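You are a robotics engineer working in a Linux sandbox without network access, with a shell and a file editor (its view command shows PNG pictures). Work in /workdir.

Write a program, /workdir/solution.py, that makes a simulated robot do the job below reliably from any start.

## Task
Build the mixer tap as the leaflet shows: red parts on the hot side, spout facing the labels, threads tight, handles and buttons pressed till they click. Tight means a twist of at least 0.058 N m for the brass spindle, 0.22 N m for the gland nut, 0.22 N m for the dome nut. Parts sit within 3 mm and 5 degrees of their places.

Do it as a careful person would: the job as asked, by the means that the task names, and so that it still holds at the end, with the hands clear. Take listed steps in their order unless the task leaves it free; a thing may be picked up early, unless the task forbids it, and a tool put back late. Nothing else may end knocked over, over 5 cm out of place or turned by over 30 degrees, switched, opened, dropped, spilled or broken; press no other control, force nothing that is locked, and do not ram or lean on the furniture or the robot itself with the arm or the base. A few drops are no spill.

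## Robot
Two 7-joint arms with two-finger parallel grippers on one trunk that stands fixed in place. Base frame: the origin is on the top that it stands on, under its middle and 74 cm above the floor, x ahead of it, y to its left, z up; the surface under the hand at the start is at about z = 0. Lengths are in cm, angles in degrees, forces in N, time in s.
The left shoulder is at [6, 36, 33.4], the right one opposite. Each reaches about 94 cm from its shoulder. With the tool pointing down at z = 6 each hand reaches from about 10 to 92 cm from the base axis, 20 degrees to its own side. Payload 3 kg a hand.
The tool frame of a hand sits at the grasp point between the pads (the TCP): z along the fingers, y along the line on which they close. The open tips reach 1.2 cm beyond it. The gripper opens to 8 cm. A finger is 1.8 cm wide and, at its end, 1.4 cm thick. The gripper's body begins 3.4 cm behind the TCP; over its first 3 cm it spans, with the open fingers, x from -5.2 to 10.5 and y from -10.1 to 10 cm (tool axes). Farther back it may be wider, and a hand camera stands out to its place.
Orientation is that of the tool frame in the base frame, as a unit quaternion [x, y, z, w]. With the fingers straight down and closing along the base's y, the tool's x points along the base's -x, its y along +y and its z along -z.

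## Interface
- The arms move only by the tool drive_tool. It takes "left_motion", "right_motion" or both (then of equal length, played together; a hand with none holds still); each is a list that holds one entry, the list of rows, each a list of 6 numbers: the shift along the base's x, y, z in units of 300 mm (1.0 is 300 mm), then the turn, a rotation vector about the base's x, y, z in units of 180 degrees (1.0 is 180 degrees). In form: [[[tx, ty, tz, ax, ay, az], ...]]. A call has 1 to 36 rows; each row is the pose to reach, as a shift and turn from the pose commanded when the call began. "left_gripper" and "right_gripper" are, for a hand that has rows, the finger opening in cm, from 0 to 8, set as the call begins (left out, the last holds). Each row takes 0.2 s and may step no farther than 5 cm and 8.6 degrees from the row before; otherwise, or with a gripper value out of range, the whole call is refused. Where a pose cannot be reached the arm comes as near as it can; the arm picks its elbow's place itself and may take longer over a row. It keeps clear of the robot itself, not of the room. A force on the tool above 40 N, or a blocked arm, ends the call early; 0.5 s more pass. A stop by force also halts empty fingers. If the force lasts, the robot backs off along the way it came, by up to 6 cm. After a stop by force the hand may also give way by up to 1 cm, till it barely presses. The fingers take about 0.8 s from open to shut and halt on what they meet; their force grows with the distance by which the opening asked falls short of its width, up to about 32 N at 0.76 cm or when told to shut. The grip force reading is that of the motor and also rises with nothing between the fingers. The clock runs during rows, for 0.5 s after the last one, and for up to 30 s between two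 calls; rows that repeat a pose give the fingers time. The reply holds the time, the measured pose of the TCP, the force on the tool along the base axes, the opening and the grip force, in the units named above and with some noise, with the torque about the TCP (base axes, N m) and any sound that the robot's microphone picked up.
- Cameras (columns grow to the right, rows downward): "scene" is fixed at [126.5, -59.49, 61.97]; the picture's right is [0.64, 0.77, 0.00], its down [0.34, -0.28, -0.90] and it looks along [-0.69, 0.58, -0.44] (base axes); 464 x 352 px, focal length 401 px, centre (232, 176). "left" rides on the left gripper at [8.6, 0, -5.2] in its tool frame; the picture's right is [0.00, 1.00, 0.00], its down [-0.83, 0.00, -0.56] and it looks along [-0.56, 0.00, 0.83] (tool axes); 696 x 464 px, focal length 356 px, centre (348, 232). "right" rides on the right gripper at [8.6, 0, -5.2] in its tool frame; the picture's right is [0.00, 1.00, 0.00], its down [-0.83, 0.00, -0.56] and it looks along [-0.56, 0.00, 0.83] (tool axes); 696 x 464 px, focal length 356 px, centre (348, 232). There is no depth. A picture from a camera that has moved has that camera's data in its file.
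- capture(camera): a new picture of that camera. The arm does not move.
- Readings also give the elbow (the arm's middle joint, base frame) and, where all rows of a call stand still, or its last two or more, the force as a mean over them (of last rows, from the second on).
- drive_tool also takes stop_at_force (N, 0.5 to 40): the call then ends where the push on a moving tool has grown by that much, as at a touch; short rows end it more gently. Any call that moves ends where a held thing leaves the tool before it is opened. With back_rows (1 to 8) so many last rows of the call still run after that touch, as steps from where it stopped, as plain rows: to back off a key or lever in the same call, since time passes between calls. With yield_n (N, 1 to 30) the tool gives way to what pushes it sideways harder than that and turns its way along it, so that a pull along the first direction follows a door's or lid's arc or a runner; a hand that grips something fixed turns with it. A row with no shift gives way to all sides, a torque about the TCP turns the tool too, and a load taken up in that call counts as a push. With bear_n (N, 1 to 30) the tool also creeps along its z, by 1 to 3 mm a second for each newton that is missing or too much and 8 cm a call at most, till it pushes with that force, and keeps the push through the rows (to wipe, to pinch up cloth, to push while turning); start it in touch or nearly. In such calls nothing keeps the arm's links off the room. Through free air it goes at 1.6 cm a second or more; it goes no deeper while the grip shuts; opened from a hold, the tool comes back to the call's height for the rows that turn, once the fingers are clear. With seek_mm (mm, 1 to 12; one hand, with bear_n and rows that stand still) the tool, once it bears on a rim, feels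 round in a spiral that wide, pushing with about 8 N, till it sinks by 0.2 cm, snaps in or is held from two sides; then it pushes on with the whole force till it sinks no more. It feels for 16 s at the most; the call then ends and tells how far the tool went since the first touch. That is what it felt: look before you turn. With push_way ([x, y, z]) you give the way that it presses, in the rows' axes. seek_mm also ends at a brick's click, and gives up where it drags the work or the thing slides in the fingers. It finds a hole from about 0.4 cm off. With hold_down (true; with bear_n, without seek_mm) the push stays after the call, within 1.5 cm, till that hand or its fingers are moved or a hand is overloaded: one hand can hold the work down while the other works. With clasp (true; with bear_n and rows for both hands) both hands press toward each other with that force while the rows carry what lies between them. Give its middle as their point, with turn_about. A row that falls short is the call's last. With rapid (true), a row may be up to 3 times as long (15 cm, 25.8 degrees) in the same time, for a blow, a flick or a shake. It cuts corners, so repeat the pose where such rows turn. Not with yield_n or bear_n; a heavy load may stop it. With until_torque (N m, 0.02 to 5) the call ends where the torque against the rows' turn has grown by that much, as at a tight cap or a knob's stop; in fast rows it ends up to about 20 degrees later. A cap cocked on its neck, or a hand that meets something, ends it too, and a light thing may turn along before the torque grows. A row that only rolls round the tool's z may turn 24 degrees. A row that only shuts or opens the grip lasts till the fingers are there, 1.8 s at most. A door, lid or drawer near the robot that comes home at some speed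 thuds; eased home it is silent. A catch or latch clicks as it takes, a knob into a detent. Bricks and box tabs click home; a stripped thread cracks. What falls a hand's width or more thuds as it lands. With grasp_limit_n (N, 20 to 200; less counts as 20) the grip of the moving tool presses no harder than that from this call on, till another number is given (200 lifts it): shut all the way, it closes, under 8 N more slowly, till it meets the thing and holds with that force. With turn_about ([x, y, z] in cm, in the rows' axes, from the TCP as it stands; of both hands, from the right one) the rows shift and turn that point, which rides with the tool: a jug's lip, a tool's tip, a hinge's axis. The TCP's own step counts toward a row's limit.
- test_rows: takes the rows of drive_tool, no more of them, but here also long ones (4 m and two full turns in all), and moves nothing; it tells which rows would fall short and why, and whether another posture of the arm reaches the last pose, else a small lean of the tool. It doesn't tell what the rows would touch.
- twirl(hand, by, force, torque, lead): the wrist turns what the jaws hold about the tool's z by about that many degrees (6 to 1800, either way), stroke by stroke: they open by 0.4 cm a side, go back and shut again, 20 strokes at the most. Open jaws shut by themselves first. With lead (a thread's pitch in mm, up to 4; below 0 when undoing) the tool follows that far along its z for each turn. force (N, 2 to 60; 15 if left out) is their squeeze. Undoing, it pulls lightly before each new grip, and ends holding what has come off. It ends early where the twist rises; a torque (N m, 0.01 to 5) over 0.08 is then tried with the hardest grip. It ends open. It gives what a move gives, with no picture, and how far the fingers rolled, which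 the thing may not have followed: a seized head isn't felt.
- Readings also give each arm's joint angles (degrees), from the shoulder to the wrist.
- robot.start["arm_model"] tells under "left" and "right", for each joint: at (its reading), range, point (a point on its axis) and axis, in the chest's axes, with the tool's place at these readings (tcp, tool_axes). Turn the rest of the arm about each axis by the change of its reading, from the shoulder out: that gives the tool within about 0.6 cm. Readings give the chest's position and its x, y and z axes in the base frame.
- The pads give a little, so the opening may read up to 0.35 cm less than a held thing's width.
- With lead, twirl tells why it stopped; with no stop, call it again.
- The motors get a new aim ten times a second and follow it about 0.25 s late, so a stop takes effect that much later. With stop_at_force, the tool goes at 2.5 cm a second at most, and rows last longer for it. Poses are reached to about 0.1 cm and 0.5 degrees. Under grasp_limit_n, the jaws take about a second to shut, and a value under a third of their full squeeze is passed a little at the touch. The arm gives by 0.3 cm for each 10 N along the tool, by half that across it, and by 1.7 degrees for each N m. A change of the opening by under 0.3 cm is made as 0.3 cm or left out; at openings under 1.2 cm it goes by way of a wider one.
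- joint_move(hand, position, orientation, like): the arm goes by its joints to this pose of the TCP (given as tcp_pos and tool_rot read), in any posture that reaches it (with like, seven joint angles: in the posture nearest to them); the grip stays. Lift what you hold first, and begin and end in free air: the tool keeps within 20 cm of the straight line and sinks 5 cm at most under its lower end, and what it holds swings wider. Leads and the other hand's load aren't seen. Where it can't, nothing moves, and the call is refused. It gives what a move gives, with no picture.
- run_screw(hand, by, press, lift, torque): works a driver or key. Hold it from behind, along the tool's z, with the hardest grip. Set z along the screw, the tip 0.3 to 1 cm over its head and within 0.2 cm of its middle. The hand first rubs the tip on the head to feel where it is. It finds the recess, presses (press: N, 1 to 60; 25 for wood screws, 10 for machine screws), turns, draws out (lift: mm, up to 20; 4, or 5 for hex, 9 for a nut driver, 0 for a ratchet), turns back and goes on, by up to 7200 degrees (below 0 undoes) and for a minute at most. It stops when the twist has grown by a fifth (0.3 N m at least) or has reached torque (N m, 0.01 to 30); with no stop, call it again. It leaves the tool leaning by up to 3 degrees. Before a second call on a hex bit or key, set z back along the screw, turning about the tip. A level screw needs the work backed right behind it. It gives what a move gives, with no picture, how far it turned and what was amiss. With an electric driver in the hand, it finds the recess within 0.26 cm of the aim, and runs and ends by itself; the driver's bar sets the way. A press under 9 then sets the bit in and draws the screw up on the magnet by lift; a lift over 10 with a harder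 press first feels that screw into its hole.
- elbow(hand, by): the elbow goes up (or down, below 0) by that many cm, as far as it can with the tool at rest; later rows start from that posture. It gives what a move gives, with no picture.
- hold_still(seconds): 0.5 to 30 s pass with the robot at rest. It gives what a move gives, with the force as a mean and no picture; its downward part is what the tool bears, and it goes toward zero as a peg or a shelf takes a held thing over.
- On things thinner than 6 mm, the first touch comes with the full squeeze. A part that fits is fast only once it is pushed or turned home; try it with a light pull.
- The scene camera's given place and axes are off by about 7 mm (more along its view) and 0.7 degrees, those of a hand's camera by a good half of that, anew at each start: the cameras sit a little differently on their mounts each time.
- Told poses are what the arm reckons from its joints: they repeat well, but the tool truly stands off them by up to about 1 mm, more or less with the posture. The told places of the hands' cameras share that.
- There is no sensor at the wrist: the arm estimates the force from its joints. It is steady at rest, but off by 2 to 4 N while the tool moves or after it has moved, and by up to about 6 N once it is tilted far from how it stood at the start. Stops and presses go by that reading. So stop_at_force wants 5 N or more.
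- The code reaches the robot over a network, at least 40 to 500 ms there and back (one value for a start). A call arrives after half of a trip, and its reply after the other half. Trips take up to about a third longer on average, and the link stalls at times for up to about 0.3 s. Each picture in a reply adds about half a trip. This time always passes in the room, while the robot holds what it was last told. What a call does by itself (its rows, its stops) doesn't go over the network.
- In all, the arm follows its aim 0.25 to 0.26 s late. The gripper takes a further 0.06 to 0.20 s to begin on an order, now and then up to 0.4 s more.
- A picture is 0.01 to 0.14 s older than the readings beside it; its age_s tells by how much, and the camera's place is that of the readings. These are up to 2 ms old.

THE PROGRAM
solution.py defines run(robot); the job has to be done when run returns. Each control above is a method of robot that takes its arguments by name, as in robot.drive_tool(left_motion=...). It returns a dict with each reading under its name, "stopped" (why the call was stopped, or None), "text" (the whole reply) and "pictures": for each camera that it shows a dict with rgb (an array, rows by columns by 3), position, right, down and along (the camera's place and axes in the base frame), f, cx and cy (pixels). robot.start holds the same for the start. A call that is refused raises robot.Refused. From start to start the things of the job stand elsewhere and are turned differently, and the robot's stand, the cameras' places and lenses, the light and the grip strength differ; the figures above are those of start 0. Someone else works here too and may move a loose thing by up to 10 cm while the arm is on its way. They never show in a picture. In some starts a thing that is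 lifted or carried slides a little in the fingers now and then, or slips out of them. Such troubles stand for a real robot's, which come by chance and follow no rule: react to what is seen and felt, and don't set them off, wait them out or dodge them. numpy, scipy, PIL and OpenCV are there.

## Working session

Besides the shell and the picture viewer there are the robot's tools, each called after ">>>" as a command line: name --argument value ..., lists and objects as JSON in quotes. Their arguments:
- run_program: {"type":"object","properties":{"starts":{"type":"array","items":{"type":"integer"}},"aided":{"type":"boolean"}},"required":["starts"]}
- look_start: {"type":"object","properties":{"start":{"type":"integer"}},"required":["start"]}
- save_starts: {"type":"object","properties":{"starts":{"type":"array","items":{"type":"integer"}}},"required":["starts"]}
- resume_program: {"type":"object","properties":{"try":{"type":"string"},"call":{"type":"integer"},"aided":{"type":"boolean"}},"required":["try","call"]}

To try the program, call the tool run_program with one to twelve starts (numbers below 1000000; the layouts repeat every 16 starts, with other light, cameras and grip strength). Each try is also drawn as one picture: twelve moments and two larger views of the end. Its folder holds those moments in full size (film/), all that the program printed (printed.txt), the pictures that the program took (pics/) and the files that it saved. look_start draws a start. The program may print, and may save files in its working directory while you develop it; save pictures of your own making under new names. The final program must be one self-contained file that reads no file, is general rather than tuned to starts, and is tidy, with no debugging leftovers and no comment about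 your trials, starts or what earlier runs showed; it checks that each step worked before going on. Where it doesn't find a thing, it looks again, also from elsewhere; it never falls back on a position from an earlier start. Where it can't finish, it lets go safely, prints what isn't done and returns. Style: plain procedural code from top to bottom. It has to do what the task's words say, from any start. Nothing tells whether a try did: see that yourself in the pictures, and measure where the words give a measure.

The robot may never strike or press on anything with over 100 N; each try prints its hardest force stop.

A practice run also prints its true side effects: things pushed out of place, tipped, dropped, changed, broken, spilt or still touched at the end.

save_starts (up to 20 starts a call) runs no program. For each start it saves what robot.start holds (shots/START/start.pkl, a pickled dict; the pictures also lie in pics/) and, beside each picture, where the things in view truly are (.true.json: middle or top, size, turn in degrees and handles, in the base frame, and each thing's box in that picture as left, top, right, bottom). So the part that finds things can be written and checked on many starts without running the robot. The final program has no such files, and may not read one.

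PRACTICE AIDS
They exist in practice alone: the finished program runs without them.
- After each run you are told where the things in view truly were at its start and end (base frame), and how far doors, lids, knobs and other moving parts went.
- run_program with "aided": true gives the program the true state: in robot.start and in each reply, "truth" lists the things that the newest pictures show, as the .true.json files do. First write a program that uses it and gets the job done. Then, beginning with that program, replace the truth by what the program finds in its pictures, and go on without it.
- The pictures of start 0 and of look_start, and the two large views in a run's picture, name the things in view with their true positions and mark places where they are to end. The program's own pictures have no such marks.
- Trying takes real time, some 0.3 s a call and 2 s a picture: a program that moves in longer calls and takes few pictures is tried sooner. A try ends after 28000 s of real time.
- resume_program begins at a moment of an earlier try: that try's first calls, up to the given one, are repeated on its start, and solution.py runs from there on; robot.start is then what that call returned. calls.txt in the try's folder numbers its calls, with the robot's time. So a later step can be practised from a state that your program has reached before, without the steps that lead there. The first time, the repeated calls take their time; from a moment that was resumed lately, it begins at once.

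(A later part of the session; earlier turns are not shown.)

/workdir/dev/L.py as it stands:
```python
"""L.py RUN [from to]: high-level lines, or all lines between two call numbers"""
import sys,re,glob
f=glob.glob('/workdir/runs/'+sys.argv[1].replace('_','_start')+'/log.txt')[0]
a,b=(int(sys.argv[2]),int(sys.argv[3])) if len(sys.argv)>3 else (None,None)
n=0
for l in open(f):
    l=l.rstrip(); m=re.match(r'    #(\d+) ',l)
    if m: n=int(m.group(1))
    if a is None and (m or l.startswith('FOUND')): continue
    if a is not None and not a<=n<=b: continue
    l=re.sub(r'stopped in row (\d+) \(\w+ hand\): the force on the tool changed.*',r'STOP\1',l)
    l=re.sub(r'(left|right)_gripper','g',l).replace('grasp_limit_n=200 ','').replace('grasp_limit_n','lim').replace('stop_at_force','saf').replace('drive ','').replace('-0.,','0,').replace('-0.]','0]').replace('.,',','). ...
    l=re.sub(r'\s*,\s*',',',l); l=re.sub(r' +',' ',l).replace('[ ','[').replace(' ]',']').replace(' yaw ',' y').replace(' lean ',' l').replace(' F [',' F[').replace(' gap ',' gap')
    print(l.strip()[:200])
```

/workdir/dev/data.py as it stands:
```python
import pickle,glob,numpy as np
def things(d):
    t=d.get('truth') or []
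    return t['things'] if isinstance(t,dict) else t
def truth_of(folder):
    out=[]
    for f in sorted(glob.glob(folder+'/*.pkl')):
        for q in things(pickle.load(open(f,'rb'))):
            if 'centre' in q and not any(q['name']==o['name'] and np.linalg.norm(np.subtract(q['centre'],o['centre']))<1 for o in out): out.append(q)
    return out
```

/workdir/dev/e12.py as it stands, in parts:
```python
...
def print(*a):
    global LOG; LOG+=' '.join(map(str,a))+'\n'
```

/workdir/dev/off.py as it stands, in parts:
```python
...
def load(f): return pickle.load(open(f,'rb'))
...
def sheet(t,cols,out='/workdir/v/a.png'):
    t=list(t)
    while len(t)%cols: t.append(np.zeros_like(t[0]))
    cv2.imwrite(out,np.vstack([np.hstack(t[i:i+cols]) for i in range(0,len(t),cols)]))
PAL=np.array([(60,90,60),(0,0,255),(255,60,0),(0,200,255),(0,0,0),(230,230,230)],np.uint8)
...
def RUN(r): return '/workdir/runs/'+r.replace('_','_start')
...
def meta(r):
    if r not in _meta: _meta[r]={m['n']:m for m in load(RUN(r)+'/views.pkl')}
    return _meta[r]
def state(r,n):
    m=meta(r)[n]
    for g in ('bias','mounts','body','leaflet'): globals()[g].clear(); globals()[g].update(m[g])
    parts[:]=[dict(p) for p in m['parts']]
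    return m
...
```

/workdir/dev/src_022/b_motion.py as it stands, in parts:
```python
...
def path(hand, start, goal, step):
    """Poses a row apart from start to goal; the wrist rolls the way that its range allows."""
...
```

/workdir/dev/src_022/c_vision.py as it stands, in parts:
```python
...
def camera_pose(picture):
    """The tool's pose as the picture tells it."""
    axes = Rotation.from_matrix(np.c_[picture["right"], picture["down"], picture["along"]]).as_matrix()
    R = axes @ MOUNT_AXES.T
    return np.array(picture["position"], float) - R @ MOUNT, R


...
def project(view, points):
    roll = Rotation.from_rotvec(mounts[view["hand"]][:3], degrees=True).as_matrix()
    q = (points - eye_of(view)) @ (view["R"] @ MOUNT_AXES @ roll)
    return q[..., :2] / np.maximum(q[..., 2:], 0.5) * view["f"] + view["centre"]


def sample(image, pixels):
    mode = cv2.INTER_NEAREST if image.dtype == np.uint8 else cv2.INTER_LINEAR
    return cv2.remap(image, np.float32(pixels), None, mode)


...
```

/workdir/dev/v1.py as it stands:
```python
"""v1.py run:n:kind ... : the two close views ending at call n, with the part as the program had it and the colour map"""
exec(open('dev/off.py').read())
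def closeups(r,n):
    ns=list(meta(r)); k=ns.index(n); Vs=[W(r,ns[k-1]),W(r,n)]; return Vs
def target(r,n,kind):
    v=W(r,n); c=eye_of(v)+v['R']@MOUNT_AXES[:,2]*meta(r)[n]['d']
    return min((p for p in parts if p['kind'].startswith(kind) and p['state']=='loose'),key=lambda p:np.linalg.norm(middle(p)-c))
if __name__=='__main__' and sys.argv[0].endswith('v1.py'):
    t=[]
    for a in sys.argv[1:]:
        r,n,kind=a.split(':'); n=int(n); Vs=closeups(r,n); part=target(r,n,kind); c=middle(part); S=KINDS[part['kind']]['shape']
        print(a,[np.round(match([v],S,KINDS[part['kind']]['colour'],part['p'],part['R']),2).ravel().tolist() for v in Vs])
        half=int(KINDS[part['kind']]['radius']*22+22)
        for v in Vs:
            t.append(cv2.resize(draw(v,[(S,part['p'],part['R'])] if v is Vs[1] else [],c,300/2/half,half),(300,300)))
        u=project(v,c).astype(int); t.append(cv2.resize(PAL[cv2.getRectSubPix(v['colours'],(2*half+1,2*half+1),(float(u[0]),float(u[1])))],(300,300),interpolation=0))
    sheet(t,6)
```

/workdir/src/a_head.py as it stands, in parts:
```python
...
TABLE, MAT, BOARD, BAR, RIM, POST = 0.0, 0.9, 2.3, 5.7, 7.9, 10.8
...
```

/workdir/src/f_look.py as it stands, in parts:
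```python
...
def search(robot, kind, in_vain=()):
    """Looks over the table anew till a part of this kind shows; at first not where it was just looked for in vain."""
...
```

```bash
cd /workdir && python dev/L.py 023_53 | grep -i -E "seal" | cut -c1-150 | head -20; python dev/L.py 023_53 284 307 | cut -c1-130
```

```text
LOCATE #292 True seal [67.03,-39.96,1.95] tilt 0 hd 119 sc 1.01 T-m [-0.03,-0.04,0.0] tilt 0
INHAND #299 0. [-0.,0.,0.6] [0,0,-1] seal [50.45,-6.01,12.09] tilt 0 hd 22 sc 1.01 T-m [16.55,-33.99,-10.14] tilt 0
IN seal foot 6.79
!! TROUBLE fit_part the seal is not at its site
LOCATE #333 True seal [67.02,-39.92,1.95] tilt 0 hd 123 sc 0.99 T-m [-0.02,-0.08,0.0] tilt 0
INHAND #340 0. [-0.04,0.,0.55] [0,0,-1] seal [50.51,-5.98,12.09] tilt 0 hd -165 sc 0.99 T-m [16.49,-33.92,-10.14] tilt 0
IN seal foot 6.81
!! TROUBLE fit_part the seal is not at its site
LOCATE #374 True seal [67.05,-39.85,1.95] tilt 0 hd 111 sc 0.98 T-m [-0.05,-0.05,0.0] tilt 0
INHAND #381 0. [-0.,0.,0.58] [0,0,-1] seal [50.47,-5.89,12.08] tilt 0 hd 86 sc 0.98 T-m [15.73,-33.81,-10.23] tilt 33
IN seal foot 6.78
!! TROUBLE fit_part the seal is not at its site
LOCATE #416 True seal [66.35,-39.71,1.9] tilt 32 hd 155 sc 0.86 T-m [-0.03,-0.04,-0.01] tilt 33
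LOCATE #430 False seal [49.57,-32.98,0.9] tilt 0 hd 87 sc 0.86 T-m [16.63,-6.62,0.95] tilt 33
LOCATE #454 True seal [66.37,-39.7,1.86] tilt 33 hd 158 sc 0.89 T-m [-0.04,0.05,0.03] tilt 33
LOCATE #468 True seal [49.24,-33.04,0.9] tilt 0 hd -115 sc 1.00 T-m [-0.04,0.04,0.05] tilt 0
!! TROUBLE fit_part the jaws missed the seal
LOCATE #479 True seal [49.22,-33.02,0.9] tilt 0 hd -125 sc 0.98 T-m [-0.02,0.02,0.05] tilt 0
!! TROUBLE fit_part the jaws missed the seal
LOCATE #490 True seal [49.21,-33.09,0.9] tilt 0 hd -146 sc 0.98 T-m [-0.01,-0.01,0.05] tilt 0
#284 t676 r g=1.6 [50.51,-16.19,14.27] y43 l0 F[1,0,2] gap1.63
#285 t678 r saf=6 [50.47,-16.16,10.47] y43 l0 F[3,1,0] gap1.63 STOP11
#286 t680 r saf=6 [50.48,-16.16,10.47] y43 l0 F[2,1,0] gap1.63 STOP2
FEEL gland nut right 0.03
#287 t681 r [50.48,-16.2,12.43] y43 l0 F[1,2,-1] gap1.63
DONE gland nut hot t681 #287 cpu 97
#288 t686 r g=8.0 [67.03,-39.07,15.04] y-90 l0 F[0,2,0] gap7.98
#289 t686 r g=8.0 [67.11,-39.09,11.08] y-90 l0 F[1,1,-1] gap7.98
#291 t690 r g=8.0 [66.09,-39.98,11.08] y-0 l0 F[2,2,-2] gap7.98
LOCATE #292 True seal [67.03,-39.96,1.95] tilt 0 hd 119 sc 1.01 T-m [-0.03,-0.04,0.0] tilt 0
#293 t692 r g=4.6 [67.03,-40.,5.54] y-0 l0 F[1,1,-1] gap4.58
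#294 t694 r saf=6 [67.03,-39.93,2.55] y-0 l0 F[0,2,-1] gap4.58
#295 t695 r g=3.17 [67.03,-39.92,2.55] y-0 l0 F[0,2,-1] gap3.51
#296 t696 r saf=15 [67.05,-39.94,3.41] y-0 l0 F[1,0,-2] gap2.98 stopped in row 3 (right hand): the held thing left the tool; the c
#297 t697 r saf=15 [67.07,-39.89,5.] y-0 l0 F[1,2,1] gap3.29
PICK right fit cost 6 gap3.29 [-0.,0.,0.6] [0,0,-1]
#298 t701 r [50.45,-6.01,12.69] y45 l0 F[3,1,-2] gap3.29
INHAND #299 0. [-0.,0.,0.6] [0,0,-1] seal [50.45,-6.01,12.09] tilt 0 hd 22 sc 1.01 T-m [16.55,-33.99,-10.14] tilt 0
#300 t702 r [50.49,-6.02,12.29] y45 l0 F[3,1,-1] gap3.29
#301 t707 r saf=6 [50.55,-6.,7.44] y45 l0 F[1,0,1] gap3.29 STOP20
#302 t709 r saf=6 [50.57,-5.99,7.44] y45 l0 F[0,0,0] gap3.29 STOP3
IN seal foot 6.79
#303 t710 r g=4.49 [50.57,-5.99,7.44] y45 l0 F[0,0,0] gap4.48
#304 t711 r [50.49,-6.05,13.06] y45 l0 F[2,2,1] gap4.48
#305 t712 r g=2.5 [50.51,-6.04,13.1] y45 l0 F[2,2,1] gap2.49
#306 t713 r g=2.5 [50.51,-6.04,13.1] y45 l0 F[1,2,1] gap2.49
#307 t716 r saf=6 [50.54,-6.,7.41] y45 l0 F[1,0,2] gap2.49
!! TROUBLE fit_part the seal is not at its site
```

```bash
cd /workdir && cat > /tmp/d.py <<'E'
import re,glob
for f in sorted(glob.glob('runs/023_*/log.txt')):
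    L=open(f).read().split('\n')
    for i,l in enumerate(L):
        if 'gripper=3.17' in l and 'grasp_limit' in l:
            out=[]
            for m in L[i:i+9]:
                x=re.search(r'\[ *[-\d.]+ *, *[-\d.]+ *, *([-\d.]+) *\] yaw.*F \[.*, *([-\d.]+)\] gap ([\d.]+)(.*)',m)
                if x and not any('PICK' in o for o in out): out.append('z%s F%s g%s%s'%(x.group(1),x.group(2),x.group(3),'L' if 'left the' in x.group(4) else 'S' if 'stopped' in x.group(4) else ''))
                elif 'PICK' in m: out.append('PICK')
                elif 'INHAND' in m: out.append(re.sub(r'.*TRUE-mine','',m)); break
                elif 'TROUBLE' in m: out.append('missed'); break
                elif 'DROP' in m: out.append('DROP'); break
            s=' | '.join(out)
            if 'missed' not in s or not last.endswith('missed'): print(f[14:16],s)
            last=s
E
python /tmp/d.py
```

```text
49 z2.56 F1. g3.49 | z3.41 F0. g3.17L | z4.93 F-1. g3.28 | PICK |  [16.4, -34.08, -10.03] tilt 0
49 z2.42 F-0. g3.46 | z2.67 F-0. g3.10L | z4.83 F-1. g3.28 | PICK |  [16.53, -34.15, -10.0] tilt 0
49 z2.46 F0. g3.49 | z2.8 F1. g2.95L | z4.79 F-1. g3.06 | PICK |  [16.46, -34.09, -9.98] tilt 0
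50 z2.59 F1. g3.53 | z3.57 F-0. g3.08L | z4.95 F-0. g3.08 | PICK | DROP
50 z2.22 F0. g3.18 | missed
51 z2.53 F2. g3.50 | z3.49 F-3. g3.09L | z4.97 F-1. g3.06 | PICK |  [-0.0, -0.05, -0.22] tilt 2
52 z2.51 F-1. g3.50 | z3.44 F-2. g2.98L | z4.89 F-3. g3.29 | PICK | DROP
52 z2.35 F-1. g3.51 | z3.31 F-1. g2.98L | z4.75 F-2. g3.00 | PICK |  [16.46, -34.07, -9.88] tilt 0
52 z2.47 F-1. g3.50 | z3.58 F-4. g3.06L | z4.83 F-0. g3.06 | PICK |  [-0.01, -0.06, -0.41] tilt 7
53 z2.55 F-1. g3.51 | z3.41 F-2. g2.98L | z5. F1. g3.29 | PICK |  [16.55, -33.99, -10.14] tilt 0
53 z2.5 F0. g3.51 | z3.47 F-2. g2.98L | z4.91 F1. g3.02 | PICK |  [16.49, -33.92, -10.14] tilt 0
53 z2.53 F-1. g3.50 | z3.65 F-2. g2.98L | z4.92 F-1. g3.00 | PICK |  [15.73, -33.81, -10.23] tilt 33
53 z2.58 F0. g3.50 | z3.69 F-1. g2.98L | z4.94 F-1. g3.27 | PICK
53 z2.54 F0. g3.48 | z3.44 F-3. g3.02L | z4.89 F-2. g3.02 | PICK
53 z2.24 F-0. g3.10 | missed
54 z2.5 F1. g3.55 | z3.36 F-1. g3.08L | z4.9 F-2. g3.08 | PICK |  [0.09, 0.0, -0.22] tilt 3
55 z2.57 F-2. g3.51 | z3.43 F-2. g3.19L | z4.94 F-1. g3.19 | PICK | DROP
55 z2.67 F-1. g3.51 | z3.48 F-2. g2.98L | z5.11 F-1. g3.28 | PICK |  [16.28, -33.97, -10.21] tilt 10
55 z2.63 F-0. g3.51 | z3.44 F-2. g3.07L | z4.98 F-1. g3.04 | PICK
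55 z2.3 F-1. g3.07 | missed
56 z2.56 F3. g3.50 | z3.4 F-2. g3.07L | z4.9 F0. g3.04 | PICK |  [0.01, -0.14, -0.78] tilt 0
57 z2.53 F1. g3.50 | z3.43 F1. g3.04L | z4.93 F-1. g3.08 | PICK |  [0.07, 0.1, -0.31] tilt 3
58 z2.51 F1. g3.51 | z3.39 F0. g3.03L | z4.85 F-1. g3.07 | PICK |  [-0.01, 0.01, -0.15] tilt 2
60 z2.3 F4. g3.55 | z3.27 F-1. g3.02L | z4.66 F1. g3.00 | PICK |  [-0.01, 0.03, -0.0] tilt 5
61 z2.55 F0. g3.53 | z3.42 F-0. g3.06L | z4.96 F-1. g3.06 | PICK | DROP
61 z2.51 F-3. g3.49 | z3.35 F-2. g3.06L | z4.91 F-1. g3.06 | PICK |  [0.06, -0.03, -0.13] tilt 3
```

```bash
cd /workdir && python dev/L.py 023_61 | grep -v "^SCORES" | awk '/DONE spindle cold/{f=1} f' | cut -c1-140 | head -8;  python dev/L.py 023_61 | grep -E "^SCORES|^CAL" | cut -c1-250 | sed -n '1,3p;6,7p'; python dev/L.py 023_61 | grep -E "LOCATE.*spout" | head -3 | cut -c1-140
```

```text
DONE spindle cold t1494 #634 cpu 1430
LOCATE #639 False washer [67.06,-38.38,2.1] tilt 0 hd -112 sc 1.06 T-m [-0.06,-0.12,0.0] tilt 0
LOCATE #663 True washer [67.03,16.59,2.1] tilt 0 hd 94 sc 1.05 T-m [-0.03,-0.09,0.0] tilt 0
PICK left fit cost 6 gap2.41 [-0.,0.,0.6] [0,0,-1]
INHAND #669 0. [-0.,0.,0.6] [0,0,-1] washer [50.5,-21.14,13.2] tilt 0 hd 153 sc 1.05 T-m [-0.1,-0.06,0.0] tilt 0
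IN washer foot 10.42
FEEL washer left 0.03
DONE washer hot t1585 #679 cpu 1590
CAL right True [50.5,-10.93,0.08] [0.01,0.01,0.13] [-0.17,-0.19,0.51,0.21,-0.45,0.13]
CAL left True [50.53,-10.96,-0.01] [0,0,0] [-0.,0.22,-0.02,0.31,-0.3,0.43]
SCORES sea0.97 han1.10 gla0.80 gla0.79 dom0.90 spi0.99 spi0.80 was1.07 was1.06 pac1.01 pac1.00 red1.10 bla0.96 red0.96 blu1.17 spo0.91 MISSING ['handle'] cpu 76
SCORES sea0.97 han1.10 gla0.80 gla0.79 dom0.90 spi0.99 spi0.80 was1.07 was1.06 pac1.01 pac1.00 red0.96 blu1.17 spo0.91 bla0.63 MISSING ['handle'] cpu 143
SCORES sea0.97 han0.88 gla0.80 gla0.79 dom0.90 spi0.99 spi0.80 was1.07 was1.06 pac1.01 pac1.00 red0.96 blu1.17 spo0.91 MISSING ['handle','black valve'] cpu 173
LOCATE #2873 False spout [73.59,-7.33,0.02] tilt 2 hd -136 sc 0.65 T-m [-0.12,-0.23,0.96] tilt 1
LOCATE #2937 False spout [74.51,-8.21,0.91] tilt 23 hd -140 sc 0.63 T-m [-0.35,-0.05,0.61] tilt 1
LOCATE #3001 False spout [73.5,-7.4,0.15] tilt 1 hd -137 sc 0.67 T-m [-0.02,-0.21,0.71] tilt 1
```

```bash
cd /workdir && cat > dev/v2.py <<'E'
"""v2.py run:n ... : the two close views ending at call n, around the middle, and the colour map"""
exec(open('dev/v1.py').read().split("if __name__")[0])
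t=[]
for a in sys.argv[1:]:
    r,n=a.split(':'); n=int(n); Vs=closeups(r,n); half=int(os.environ.get('H',70))
    for v in Vs: t.append(cv2.resize(np.uint8(255*(v['rgb'][232-half:232+half,348-half:348+half,::-1]/255)**.8),(220,220),interpolation=cv2.INTER_AREA if half>110 else cv2.INTER_CUBIC))
    if 'C' in os.environ: t.append(cv2.resize(PAL[v['colours'][232-half:232+half,348-half:348+half]],(220,220),interpolation=0))
sheet(t,6)
E
C=1 H=130 python dev/v2.py 023_61:639 023_61:2873 023_61:663 023_61:2937
```

```text
(no output)
```

View /workdir/v/a.png

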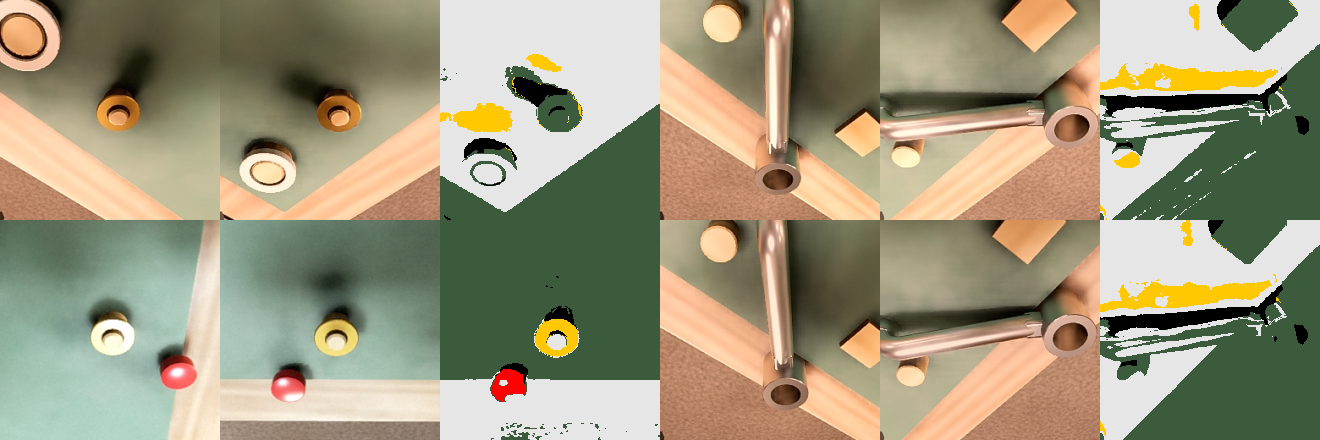

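```bash
cd /workdir && cat > /tmp/d.py <<'E'
exec(open('dev/off.py').read())
for r in sys.argv[1:]:
    ns=list(meta(r))[:110]; out={'left':[],'right':[]}
    fs=sorted(glob.glob(RUN(r)+'/pics/*.png'),key=lambda f:int(os.path.basename(f).split('_')[0]))
    B=[m['body'] for m in meta(r).values() if m['parts']][0]
    for k,n in enumerate(ns):
        m=state(r,n); h=m['hand']; pic=json.load(open(fs[3+k][:-4]+'.json')); rgb=np.float32(Image.open(fs[3+k]).convert('RGB'))
        p,R=camera_pose(pic); v=dict(hand=h,p=p,R=R,f=pic['f'],centre=np.array([348,232.]))
        P=np.array([(x,y,MAT) for x in range(-10,21) for y in range(-37,38) if abs(x)>7 or abs(y)>16])+B['right'][0]
        u=project(v,P); ok=(u>5).all(1)&(u<[690,340]).all(1)
        if ok.sum()<30: continue
        c=sample(rgb,u[ok][None])[0]+1; out[h].append([np.median(c[:,0]/c[:,1]),np.median(c[:,2]/c[:,1]),np.median(c[:,1])/100])
    print(r,*['%s %s..%s'%(h[0],np.percentile(out[h],3,0),np.percentile(out[h],97,0)) for h in out])
    if r=='023_61': print(np.array(out['right'])[::3,:2].T)
E
python /tmp/d.py 023_61 023_49 023_50 023_51 023_52 023_53 023_54 023_55 023_56 023_57 023_58 023_60 020_0 020_1
```

```text
023_61 l [0.78 0.81 0.97]..[0.81 0.92 1.85] r [1.01 0.73 1.09]..[1.06 0.79 1.78]
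[[1.04 1.04 1.02 1.04 1.03 1.03 1.   1.05 1.04 1.03 1.05 1.04 1.04 1.04 1.03 1.04 1.04 1.04 1.04]
 [0.73 0.75 0.76 0.77 0.77 0.73 0.74 0.79 0.76 0.75 0.78 0.74 0.77 0.74 0.77 0.77 0.77 0.76 0.77]]
023_49 l [0.77 0.81 0.82]..[0.83 0.88 1.56] r [0.76 0.8  0.73]..[0.82 0.87 1.65]
023_50 l [0.72 0.86 1.  ]..[0.77 0.92 1.68] r [0.72 0.87 0.96]..[0.76 0.91 1.61]
023_51 l [0.72 0.83 0.99]..[0.79 0.91 1.76] r [0.78 0.82 1.26]..[0.84 0.88 2.01]
023_52 l [0.76 0.84 1.1 ]..[0.81 0.92 2.04] r [0.74 0.89 1.04]..[0.79 0.95 1.87]
023_53 l [0.72 0.86 0.81]..[0.79 0.92 1.46] r [0.79 0.83 1.  ]..[0.83 0.86 1.67]
023_54 l [0.75 0.78 0.78]..[0.83 0.87 1.87] r [0.75 0.77 0.8 ]..[0.81 0.85 1.83]
023_55 l [0.7  0.85 0.83]..[0.82 0.94 1.86] r [0.69 0.9  1.08]..[0.76 0.95 1.94]
023_56 l [0.74 0.82 1.11]..[0.81 0.89 1.92] r [0.76 0.81 0.93]..[0.83 0.88 1.68]
023_57 l [0.76 0.82 0.96]..[0.84 0.9  1.78] r [0.77 0.84 1.15]..[0.82 0.9  1.73]
023_58 l [0.73 0.79 0.88]..[0.81 0.9  1.91] r [0.73 0.8  0.66]..[0.8  0.87 1.39]
023_60 l [0.81 0.73 1.22]..[0.86 0.8  1.85] r [0.83 0.71 1.02]..[0.88 0.78 1.81]
020_0 l [0.79 0.8  1.1 ]..[0.86 0.87 1.88] r [0.82 0.78 0.92]..[0.88 0.85 1.76]
020_1 l [0.72 0.86 1.07]..[0.8  0.95 2.09] r [0.76 0.84 0.74]..[0.82 0.9  1.54]
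```

```bash
cd /workdir && cat > /tmp/d.py <<'E'
import re,glob,sys
pat=r'\[ *[-\d.]+ *, *[-\d.]+ *, *([-\d.]+) *\] yaw.*F \[.*, *([-\d.]+)\] gap ([\d.]+)(.*)'
for r in ('49','50','51','55','60'):
    L=open('runs/023_start%s/log.txt'%r).read().split('\n'); k=0
    for i,l in enumerate(L):
        x=re.search(r'LOCATE #(\d+) True washer \[.*, ([\d.]+)\] tilt (\d+).*TRUE-mine (.*)',l)
        if x and abs(float(x.group(2))-2.1)>.2:
            out=[]
            for m in L[i+2:i+12]:
                y=re.search(pat,m)
                if y: out.append('z%s F%s g%s%s'%(y.group(1),y.group(2),y.group(3),'L' if 'left the' in y.group(4) else 'S' if 'stopped' in y.group(4) else ''))
                else: out.append(m.strip()[:4]); break
            k+=1
            if k<5: print(r,x.group(1),'z',x.group(2),x.group(3),x.group(4),'::',' | '.join(out))
E
python /tmp/d.py; python dev/L.py 023_52 466 481 | cut -c1-135
```

```text
49 300 z 2.48 1 [0.34, -0.07, -0.38] tilt 0 :: z3.04 F1. g3.46 | z3.05 F1. g2.41 | z5.44 F0. g2.41 | PICK
49 330 z 1.22 1 [0.29, -0.08, -0.32] tilt 0 :: z2.13 F2. g3.49S | z2.13 F2. g3.49S | z2.23 F1. g3.49 | z2.34 F4. g0.00 | !! T
49 341 z 1.22 2 [0.29, -0.07, -0.32] tilt 0 :: z2.15 F2. g3.46S | z2.15 F1. g3.46S | z2.25 F0. g3.46 | z2.33 F4. g0.00 | !! T
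49 352 z 1.25 0 [0.29, -0.07, -0.35] tilt 0 :: z2.11 F1. g3.53S | z2.11 F1. g3.53S | z2.21 F1. g3.53 | z2.31 F5. g0.54 | !! T
51 323 z 0.76 0 [0.05, 0.06, 0.14] tilt 0 :: z2.11 F1. g3.54S | z2.11 F1. g3.54S | z2.22 F1. g3.54 | z2.33 F0. g0.00L | !! T
51 334 z 0.77 0 [0.04, -0.0, 0.13] tilt 0 :: z2.13 F1. g3.47S | z2.13 F0. g3.47S | z2.23 F-0. g3.47 | z2.33 F3. g0.00 | !! T
51 345 z 0.78 0 [0.06, 0.08, 0.12] tilt 0 :: z2.1 F1. g3.47S | z2.1 F5. g3.47 | z2.09 F4. g2.41 | z4.22 F-1. g2.41 | PICK
55 288 z 0.94 0 [0.09, -0.05, -0.04] tilt 0 :: z2.17 F1. g3.51S | z2.18 F0. g3.51S | z2.32 F-2. g3.51 | z2.37 F1. g0.29S | !! T
55 326 z 0.9 0 [0.02, -0.04, -0.0] tilt 0 :: z2.19 F-1. g3.44S | z2.19 F-1. g3.44S | z2.3 F-2. g3.44 | z2.44 F-0. g0.00L | !! T
55 337 z 0.9 0 [0.08, -0.07, -0.0] tilt 0 :: z2.19 F0. g3.46S | z2.19 F0. g3.46S | z2.32 F-0. g3.46 | z2.4 F3. g0.00 | !! T
55 348 z 0.9 0 [0.06, 0.01, -0.0] tilt 0 :: z2.18 F-1. g3.44S | z2.18 F-1. g3.44S | z2.3 F-1. g3.44 | z2.4 F-0. g0.46L | !! T
60 382 z 0.84 0 [-0.02, 0.08, 0.06] tilt 0 :: z2.14 F1. g3.50S | z2.14 F0. g3.50S | z2.25 F-0. g3.50 | z2.42 F0. g0.03S | !! T
60 393 z 0.9 0 [0.01, -0.01, 0.0] tilt 0 :: z2.14 F0. g3.48S | z2.15 F0. g3.48S | z2.23 F-1. g3.48 | z2.33 F1. g0.00L | !! T
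60 404 z 0.9 0 [-0.0, 0.02, -0.0] tilt 0 :: z2.13 F-1. g3.50S | z2.13 F-1. g3.50S | z2.24 F-2. g3.50 | z2.35 F1. g0.00 | !! T
60 415 z 0.9 0 [-0.02, 0.04, 0.0] tilt 0 :: z2.15 F1. g3.45S | z2.15 F1. g3.45S | z2.24 F0. g3.45 | z2.35 F2. g0.25 | !! T
#466 t988 r [50.51,-10.87,16.32] y-60 l0 F[0,2,-3] gap3.48
INHAND #467 0. [-0.01,0.,4.47] [0,0,-1] spout [50.52,-10.88,11.85] tilt 0 hd 30 sc 0.87 T-m [0.03,-0.01,0.94] tilt 2
#468 t989 r [50.48,-10.91,15.84] y-60 l0 F[0,2,-2] gap3.48
#469 t993 r saf=6 [50.45,-10.96,11.01] y-60 l0 F[0,-1,-2] gap3.48
#470 t995 r saf=6 [50.45,-10.91,10.53] y-60 l0 F[0,1,-1] gap3.48 STOP3
#471 t996 r saf=6 [50.46,-10.9,10.52] y-60 l0 F[-1,0,4] gap3.48
IN spout foot 6.14
#472 t997 r saf=15 [50.5,-10.89,10.5] y-60 l0 F[-3,-1,14] gap3.48
#473 t998 r [50.47,-10.91,10.52] y-60 l0 F[0,1,1] gap3.48
#474 t999 r g=4.68 [50.5,-10.9,10.41] y-60 l0 F[0,2,-2] gap4.67
#475 t1000 r [50.46,-10.86,13.01] y-60 l0 F[0,0,0] gap4.67
#476 t1001 r g=2.4 [50.46,-10.86,13.] y-60 l0 F[0,0,-1] gap2.38
#477 t1002 r g=2.4 [50.46,-10.86,13.] y-60 l0 F[0,0,0] gap2.38
#478 t1004 r saf=6 [50.5,-10.96,11.28] y-60 l0 F[1,2,1] gap2.38 STOP7
#479 t1005 r saf=6 [50.5,-10.96,11.29] y-60 l0 F[1,1,0] gap2.38 STOP2
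FEEL spout right 0.23
#480 t1006 r [50.46,-10.95,13.27] y-60 l0 F[0,2,-3] gap2.38
!! TROUBLE fit_part the spout is not on its seat
#481 t1007 r g=3.58 [50.46,-10.95,13.26] y-60 l0 F[0,2,-3] gap3.57
```

```bash
cd /workdir && wc -l src/*.py && cat build.sh && cat src/a_head.py src/b_motion.py
```

```text
   93 src/a_head.py
  144 src/b_motion.py
  240 src/c_vision.py
  202 src/d_scene.py
  158 src/e_clear.py
  114 src/f_look.py
  209 src/g_handle.py
  287 src/h_steps.py
 1447 total
#!/bin/sh
# usage: build.sh [extra files appended after the program]
cd /workdir && cat src/[a-z]_*.py "$@" > solution.py && python -m py_compile solution.py && wc -l solution.py
"""Builds the mixer tap: finds the parts with the hand cameras and fits them in the leaflet's order.

Lengths are in cm, angles in degrees, forces in N. A pose is a position p and a rotation matrix R.
A part's p is the middle of its foot, and the last column of its R points from the foot to the top.
"""
import itertools

import cv2
import numpy as np
from scipy.optimize import least_squares
from scipy.spatial.transform import Rotation

UP = np.array([0.0, 0.0, 1.0])
SIDE = {"left": 1, "right": -1}
OTHER = {"left": "right", "right": "left"}
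SHOULDER = np.array([6.0, 36.0])
WRIST_MIDDLE = -52
TIP = 1.2

# The hand camera in the tool frame.
MOUNT = np.array([8.635, 0.0, -5.205])
MOUNT_AXES = Rotation.from_euler("zy", [90, -34.22], degrees=True).as_matrix()

# Heights of what things rest on, and the places on the tap body: its x axis points to the labels.
TABLE, MAT, BOARD, BAR, RIM, POST = 0.0, 0.9, 2.3, 5.7, 7.9, 10.8
SITES = {"hot": np.array([0, -10.15, 0]), "cold": np.array([0, 10.15, 0]), "post": np.zeros(3)}

# For each kind of part:
#   outline  its cross-section as (radius, height) corners, clockwise
#   grip     the height of the TCP over its foot     width    what the jaws read on it
#   entered  its foot is lower once it has found its way in
#   seat     the height of its foot when it is fitted
#   probe    the jaws' opening for feeling its top
#   clear    how well its edges show in a good picture
#   perch    how high over the mat a ring rests on its stand
#   shut     how far the jaws may close on a soft part
#   thread   the lead in mm, the turns, and the torques in N m to run it down and to tighten it
VALVE = dict(outline=[(0, 3.2), (0.25, 3.2), (0.25, 0.58), (0.6, 0.58), (0.6, 0.48), (0.94, 0.48), (0.94, 0), (0, 0)],
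             grip=3.55, width=0.46, squeeze=20, entered=7.0, seat=5.5, probe=0, clear=0.67)
BUTTON = dict(outline=[(0, 1.55), (0.44, 1.51), (0.76, 1.42), (1.09, 1.28), (1.09, 0.55), (0.66, 0.55), (0.66, 0),
                       (0, 0)],
              grip=1.85, width=2.1, squeeze=200, entered=13.4, seat=12.73, probe=0, clear=0.75)
KINDS = {
    "seal": dict(outline=[(1.15, 0.5), (1.78, 0.5), (1.78, 0), (1.15, 0)], colour="grey",
                 grip=0.6, width=3.5, squeeze=200, entered=10.7, seat=5.7, probe=2.5, clear=0.87, perch=1.05,
                 shut=3.17),
    "handle": dict(outline=[(0.72, 3.4), (1.78, 3.4), (2.3, 2.8), (2.3, 0.85), (1.55, 0), (0.72, 0)], colour="grey",
                   grip=2.3, width=4.7, squeeze=200, entered=11.3, seat=9.9, probe=1.6, clear=0.56),
    "gland nut": dict(outline=[(0.65, 2.2), (1.4, 2.2), (1.82, 1.87), (1.82, 0), (1.36, 0), (1.36, 1.8), (0.65, 1.8)],
                      colour="grey", grip=1.9, width=3.6, squeeze=200, entered=7.75, seat=7.0, probe=1.6,
                      clear=0.6, thread=(1.7, 3.0, 0.26, 0.32)),
    "spout": dict(outline=[(1.12, 3.75), (1.77, 3.75), (1.77, 0), (1.12, 0)], colour="grey",
                  grip=4.1, width=3.49, squeeze=200, entered=6.6, seat=6.2, probe=2.4, clear=0.5),
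    "dome nut": dict(outline=[(0, 2.0), (0.6, 1.93), (1.1, 1.72), (1.5, 1.4), (1.76, 1.1), (1.76, 0), (0.7, 0),
                              (0.7, 1.2), (0, 1.2)],
                     colour="grey", grip=1.35, width=3.5, squeeze=200, entered=11.0, seat=9.9, probe=0,
                     clear=0.55, thread=(1.5, 5.6, 0.26, 0.32)),
    "spindle": dict(outline=[(0, 5.8), (0.49, 5.8), (0.49, 4.7), (0.55, 4.7), (0.55, 1.55), (0.92, 1.55), (0.92, 0),
                             (0, 0)],
                    colour="brass", grip=5.2, width=1.09, squeeze=200, entered=7.5, seat=6.2, probe=0,
                    clear=0.6, thread=(3.0, 2.9, 0.075, 0.09)),
    "washer": dict(outline=[(0.65, 0.2), (1.22, 0.2), (1.22, 0), (0.65, 0)], colour="brass",
                   grip=0.6, width=2.39, squeeze=20, entered=11.4, seat=7.9, probe=1.4, clear=0.72, perch=1.2),
    "packing": dict(outline=[(0.64, 0.8), (0.85, 0.8), (1.18, 0.15), (1.18, 0), (0.64, 0)], colour="black",
                    grip=0.7, width=2.29, squeeze=20, entered=11.4, seat=8.1, probe=1.3, clear=0.8, perch=1.0),
    "red valve": dict(VALVE, colour="red"),
    "black valve": dict(VALVE, colour="black"),
    "red button": dict(BUTTON, colour="red"),
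    "blue button": dict(BUTTON, colour="blue"),
}
COLOURS = ["other", "red", "blue", "brass", "black", "grey"]

# The leaflet's order.
STEPS = [("red valve", "hot"), ("black valve", "cold"), ("spindle", "hot"), ("spindle", "cold"),
         ("washer", "hot"), ("washer", "cold"), ("packing", "hot"), ("packing", "cold"),
         ("gland nut", "hot"), ("gland nut", "cold"), ("seal", "post"), ("spout", "post"), ("dome nut", "post"),
         ("handle", "hot"), ("handle", "cold"), ("red button", "hot"), ("blue button", "cold")]

# Each sweep over the table is shifted by another of these.
SWEEPS = itertools.cycle([(0, 0), (-2, 6), (-1, -5)])

now = {}      # the latest readings
aim = {}      # hand: the pose last commanded
bias = {}     # hand: how far its camera's told place lies off the told TCP
mounts = {}   # hand: the measured turn and shift of its camera on the mount
body = {}     # hand: the pose of the tap body as this hand sees it
leaflet = {}  # the middle of its foot and the way it faces
parts = []    # the parts found so far: kind, pose and state (loose, felt at its site, fitted, or a hand)
bumps = []    # places where the fingertips met something that was not on the map
stands = []   # the tops of the pins that rings were taken from
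heard = []    # the replies that told of a click


# ---------------------------------------------------------------- moving

class Trouble(Exception):
    """A step did not work out."""


def unit(v):
    v = np.asarray(v, float)
    return v / (np.linalg.norm(v, axis=-1, keepdims=True) + 1e-12)


def turn(axis, degrees):
    return Rotation.from_rotvec(unit(axis) * degrees, degrees=True).as_matrix()


def angle(a, b):
    return np.degrees(np.arccos(np.clip(unit(a) @ unit(b), -1, 1)))


def heading(v):
    return np.degrees(np.arctan2(v[1], v[0]))


def wrap(degrees):
    return (degrees + 180) % 360 - 180


def swing(a, b):
    """The shortest rotation that takes direction a to direction b."""
    axis = np.cross(a, b)
    return turn(axis if np.linalg.norm(axis) > 1e-9 else [1, 0, 0], angle(a, b))


def down(yaw=0.0, lean=0.0):
    """Fingers down, camera looking toward yaw; a positive lean raises the camera's side."""
    return turn(UP, yaw) @ turn([0, 1, 0], lean + 180)


def tcp(hand):
    return np.array(now[hand + "_tcp_pos"], float)


def tool(hand):
    return Rotation.from_quat(now[hand + "_tool_rot"]).as_matrix()


def gap(hand):
    return now[hand + "_finger_gap"]


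def note(reply):
    now.clear()
    now.update(reply)
    if "snap" in reply["text"] or "click" in reply["text"]:
        heard.append(reply["t"])
    return reply


def resync(hand):
    aim[hand] = (tcp(hand), tool(hand))


def wrist_angle(hand, p, R):
    """Roughly what the last joint reads at this pose, on the branch in the middle of its range."""
    flat = swing(R[:, 2], -UP) @ R
    side = SIDE[hand]
    reach = heading(p[:2] - SHOULDER * [1, side])
    return wrap(side * (heading(-flat[:, 0]) - reach) - WRIST_MIDDLE) + WRIST_MIDDLE


def path(hand, start, goal, step):
    """Poses a row apart from start to goal; the wrist rolls the way that its range allows."""
    (p0, R0), (p1, R1) = start, goal
    flat0, flat1 = swing(R0[:, 2], -UP) @ R0, swing(R1[:, 2], -UP) @ R1
    roll = wrap(heading(flat1[:, 0]) - heading(flat0[:, 0]))
    side = SIDE[hand]
    sweep = wrap(heading(p1[:2] - SHOULDER * [1, side]) - heading(p0[:2] - SHOULDER * [1, side]))
    wanted = side * (wrist_angle(hand, p1, R1) - wrist_angle(hand, p0, R0)) + sweep
    if abs(roll) > 20:
        roll += 360 * round((wanted - roll) / 360)
    lean = angle(R0[:, 2], R1[:, 2])
    count = int(max(1, np.ceil(np.linalg.norm(p1 - p0) / step), np.ceil(np.hypot(roll, lean) / 8.0)))
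    while True:
        poses = [(p0 + (p1 - p0) * s, swing(-UP, R0[:, 2] * (1 - s) + R1[:, 2] * s) @ turn(UP, roll * s) @ flat0)
                 for s in np.arange(count + 1) / count]
        steps = [Rotation.from_matrix(a[1] @ b[1].T).magnitude() for a, b in zip(poses, poses[1:])]
        if np.degrees(max(steps)) < 8.5:
            return poses[1:]
        count += 1


def play(robot, poses, grips=None, **options):
    """Plays rows of poses ({hand: [(position, rotation)]}); False if that ended early."""
    count = max(len(rows) for rows in poses.values())
    poses = {hand: rows + rows[-1:] * (count - len(rows)) for hand, rows in poses.items()}
    for first in range(0, count, 20):
        call = dict(options)
        for hand, rows in poses.items():
            p0, R0 = aim[hand]
            call[hand + "_motion"] = [[
                [*((p - p0) / 30), *(Rotation.from_matrix(R @ R0.T).as_rotvec() / np.pi)]
                for p, R in rows[first:first + 20]]]
            if grips and grips.get(hand) is not None:
                call[hand + "_gripper"] = float(np.clip(grips[hand], 0, 8))
        reply = note(robot.drive_tool(**call))
        done = not reply["stopped"] and "out of reach" not in reply["text"]
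        for hand, rows in poses.items():
            p, R = rows[first:first + 20][-1]
            if not done or "bear_n" in options:
                way = unit(p - aim[hand][0]) if np.linalg.norm(p - aim[hand][0]) > 1e-6 else R[:, 2]
                p = p + way * ((tcp(hand) - p) @ way)
            lag, twist = tcp(hand) - p, Rotation.from_matrix(tool(hand) @ R.T).as_rotvec()
            if done and np.linalg.norm(now[hand + "_force"]) > 7:
                aim[hand] = (p, R)
            elif np.linalg.norm(lag) > 0.3 or np.linalg.norm(twist) > 0.02:
                resync(hand)
            else:
                aim[hand] = (p + 0.2 * lag, Rotation.from_rotvec(0.2 * twist).as_matrix() @ R)
        if not done:
            return False
    return True


def route(hand, goals, step=4.8):
    poses = [aim[hand]]
    for p, R in goals:
        poses += path(hand, poses[-1], (np.asarray(p, float), poses[-1][1] if R is None else R), step)
    return poses[1:]


def move(robot, hand, p, R=None, grip=None, step=4.8, **options):
    return play(robot, {hand: route(hand, [(p, R)], step)}, {hand: grip}, **options)


def shift(robot, hand, by, grip=None, step=4.8, **options):
    return move(robot, hand, aim[hand][0] + by, None, grip, step, **options)


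def jaws(robot, hand, opening, force=200):
    play(robot, {hand: [aim[hand]]}, {hand: opening}, grasp_limit_n=force)
    return gap(hand)
```

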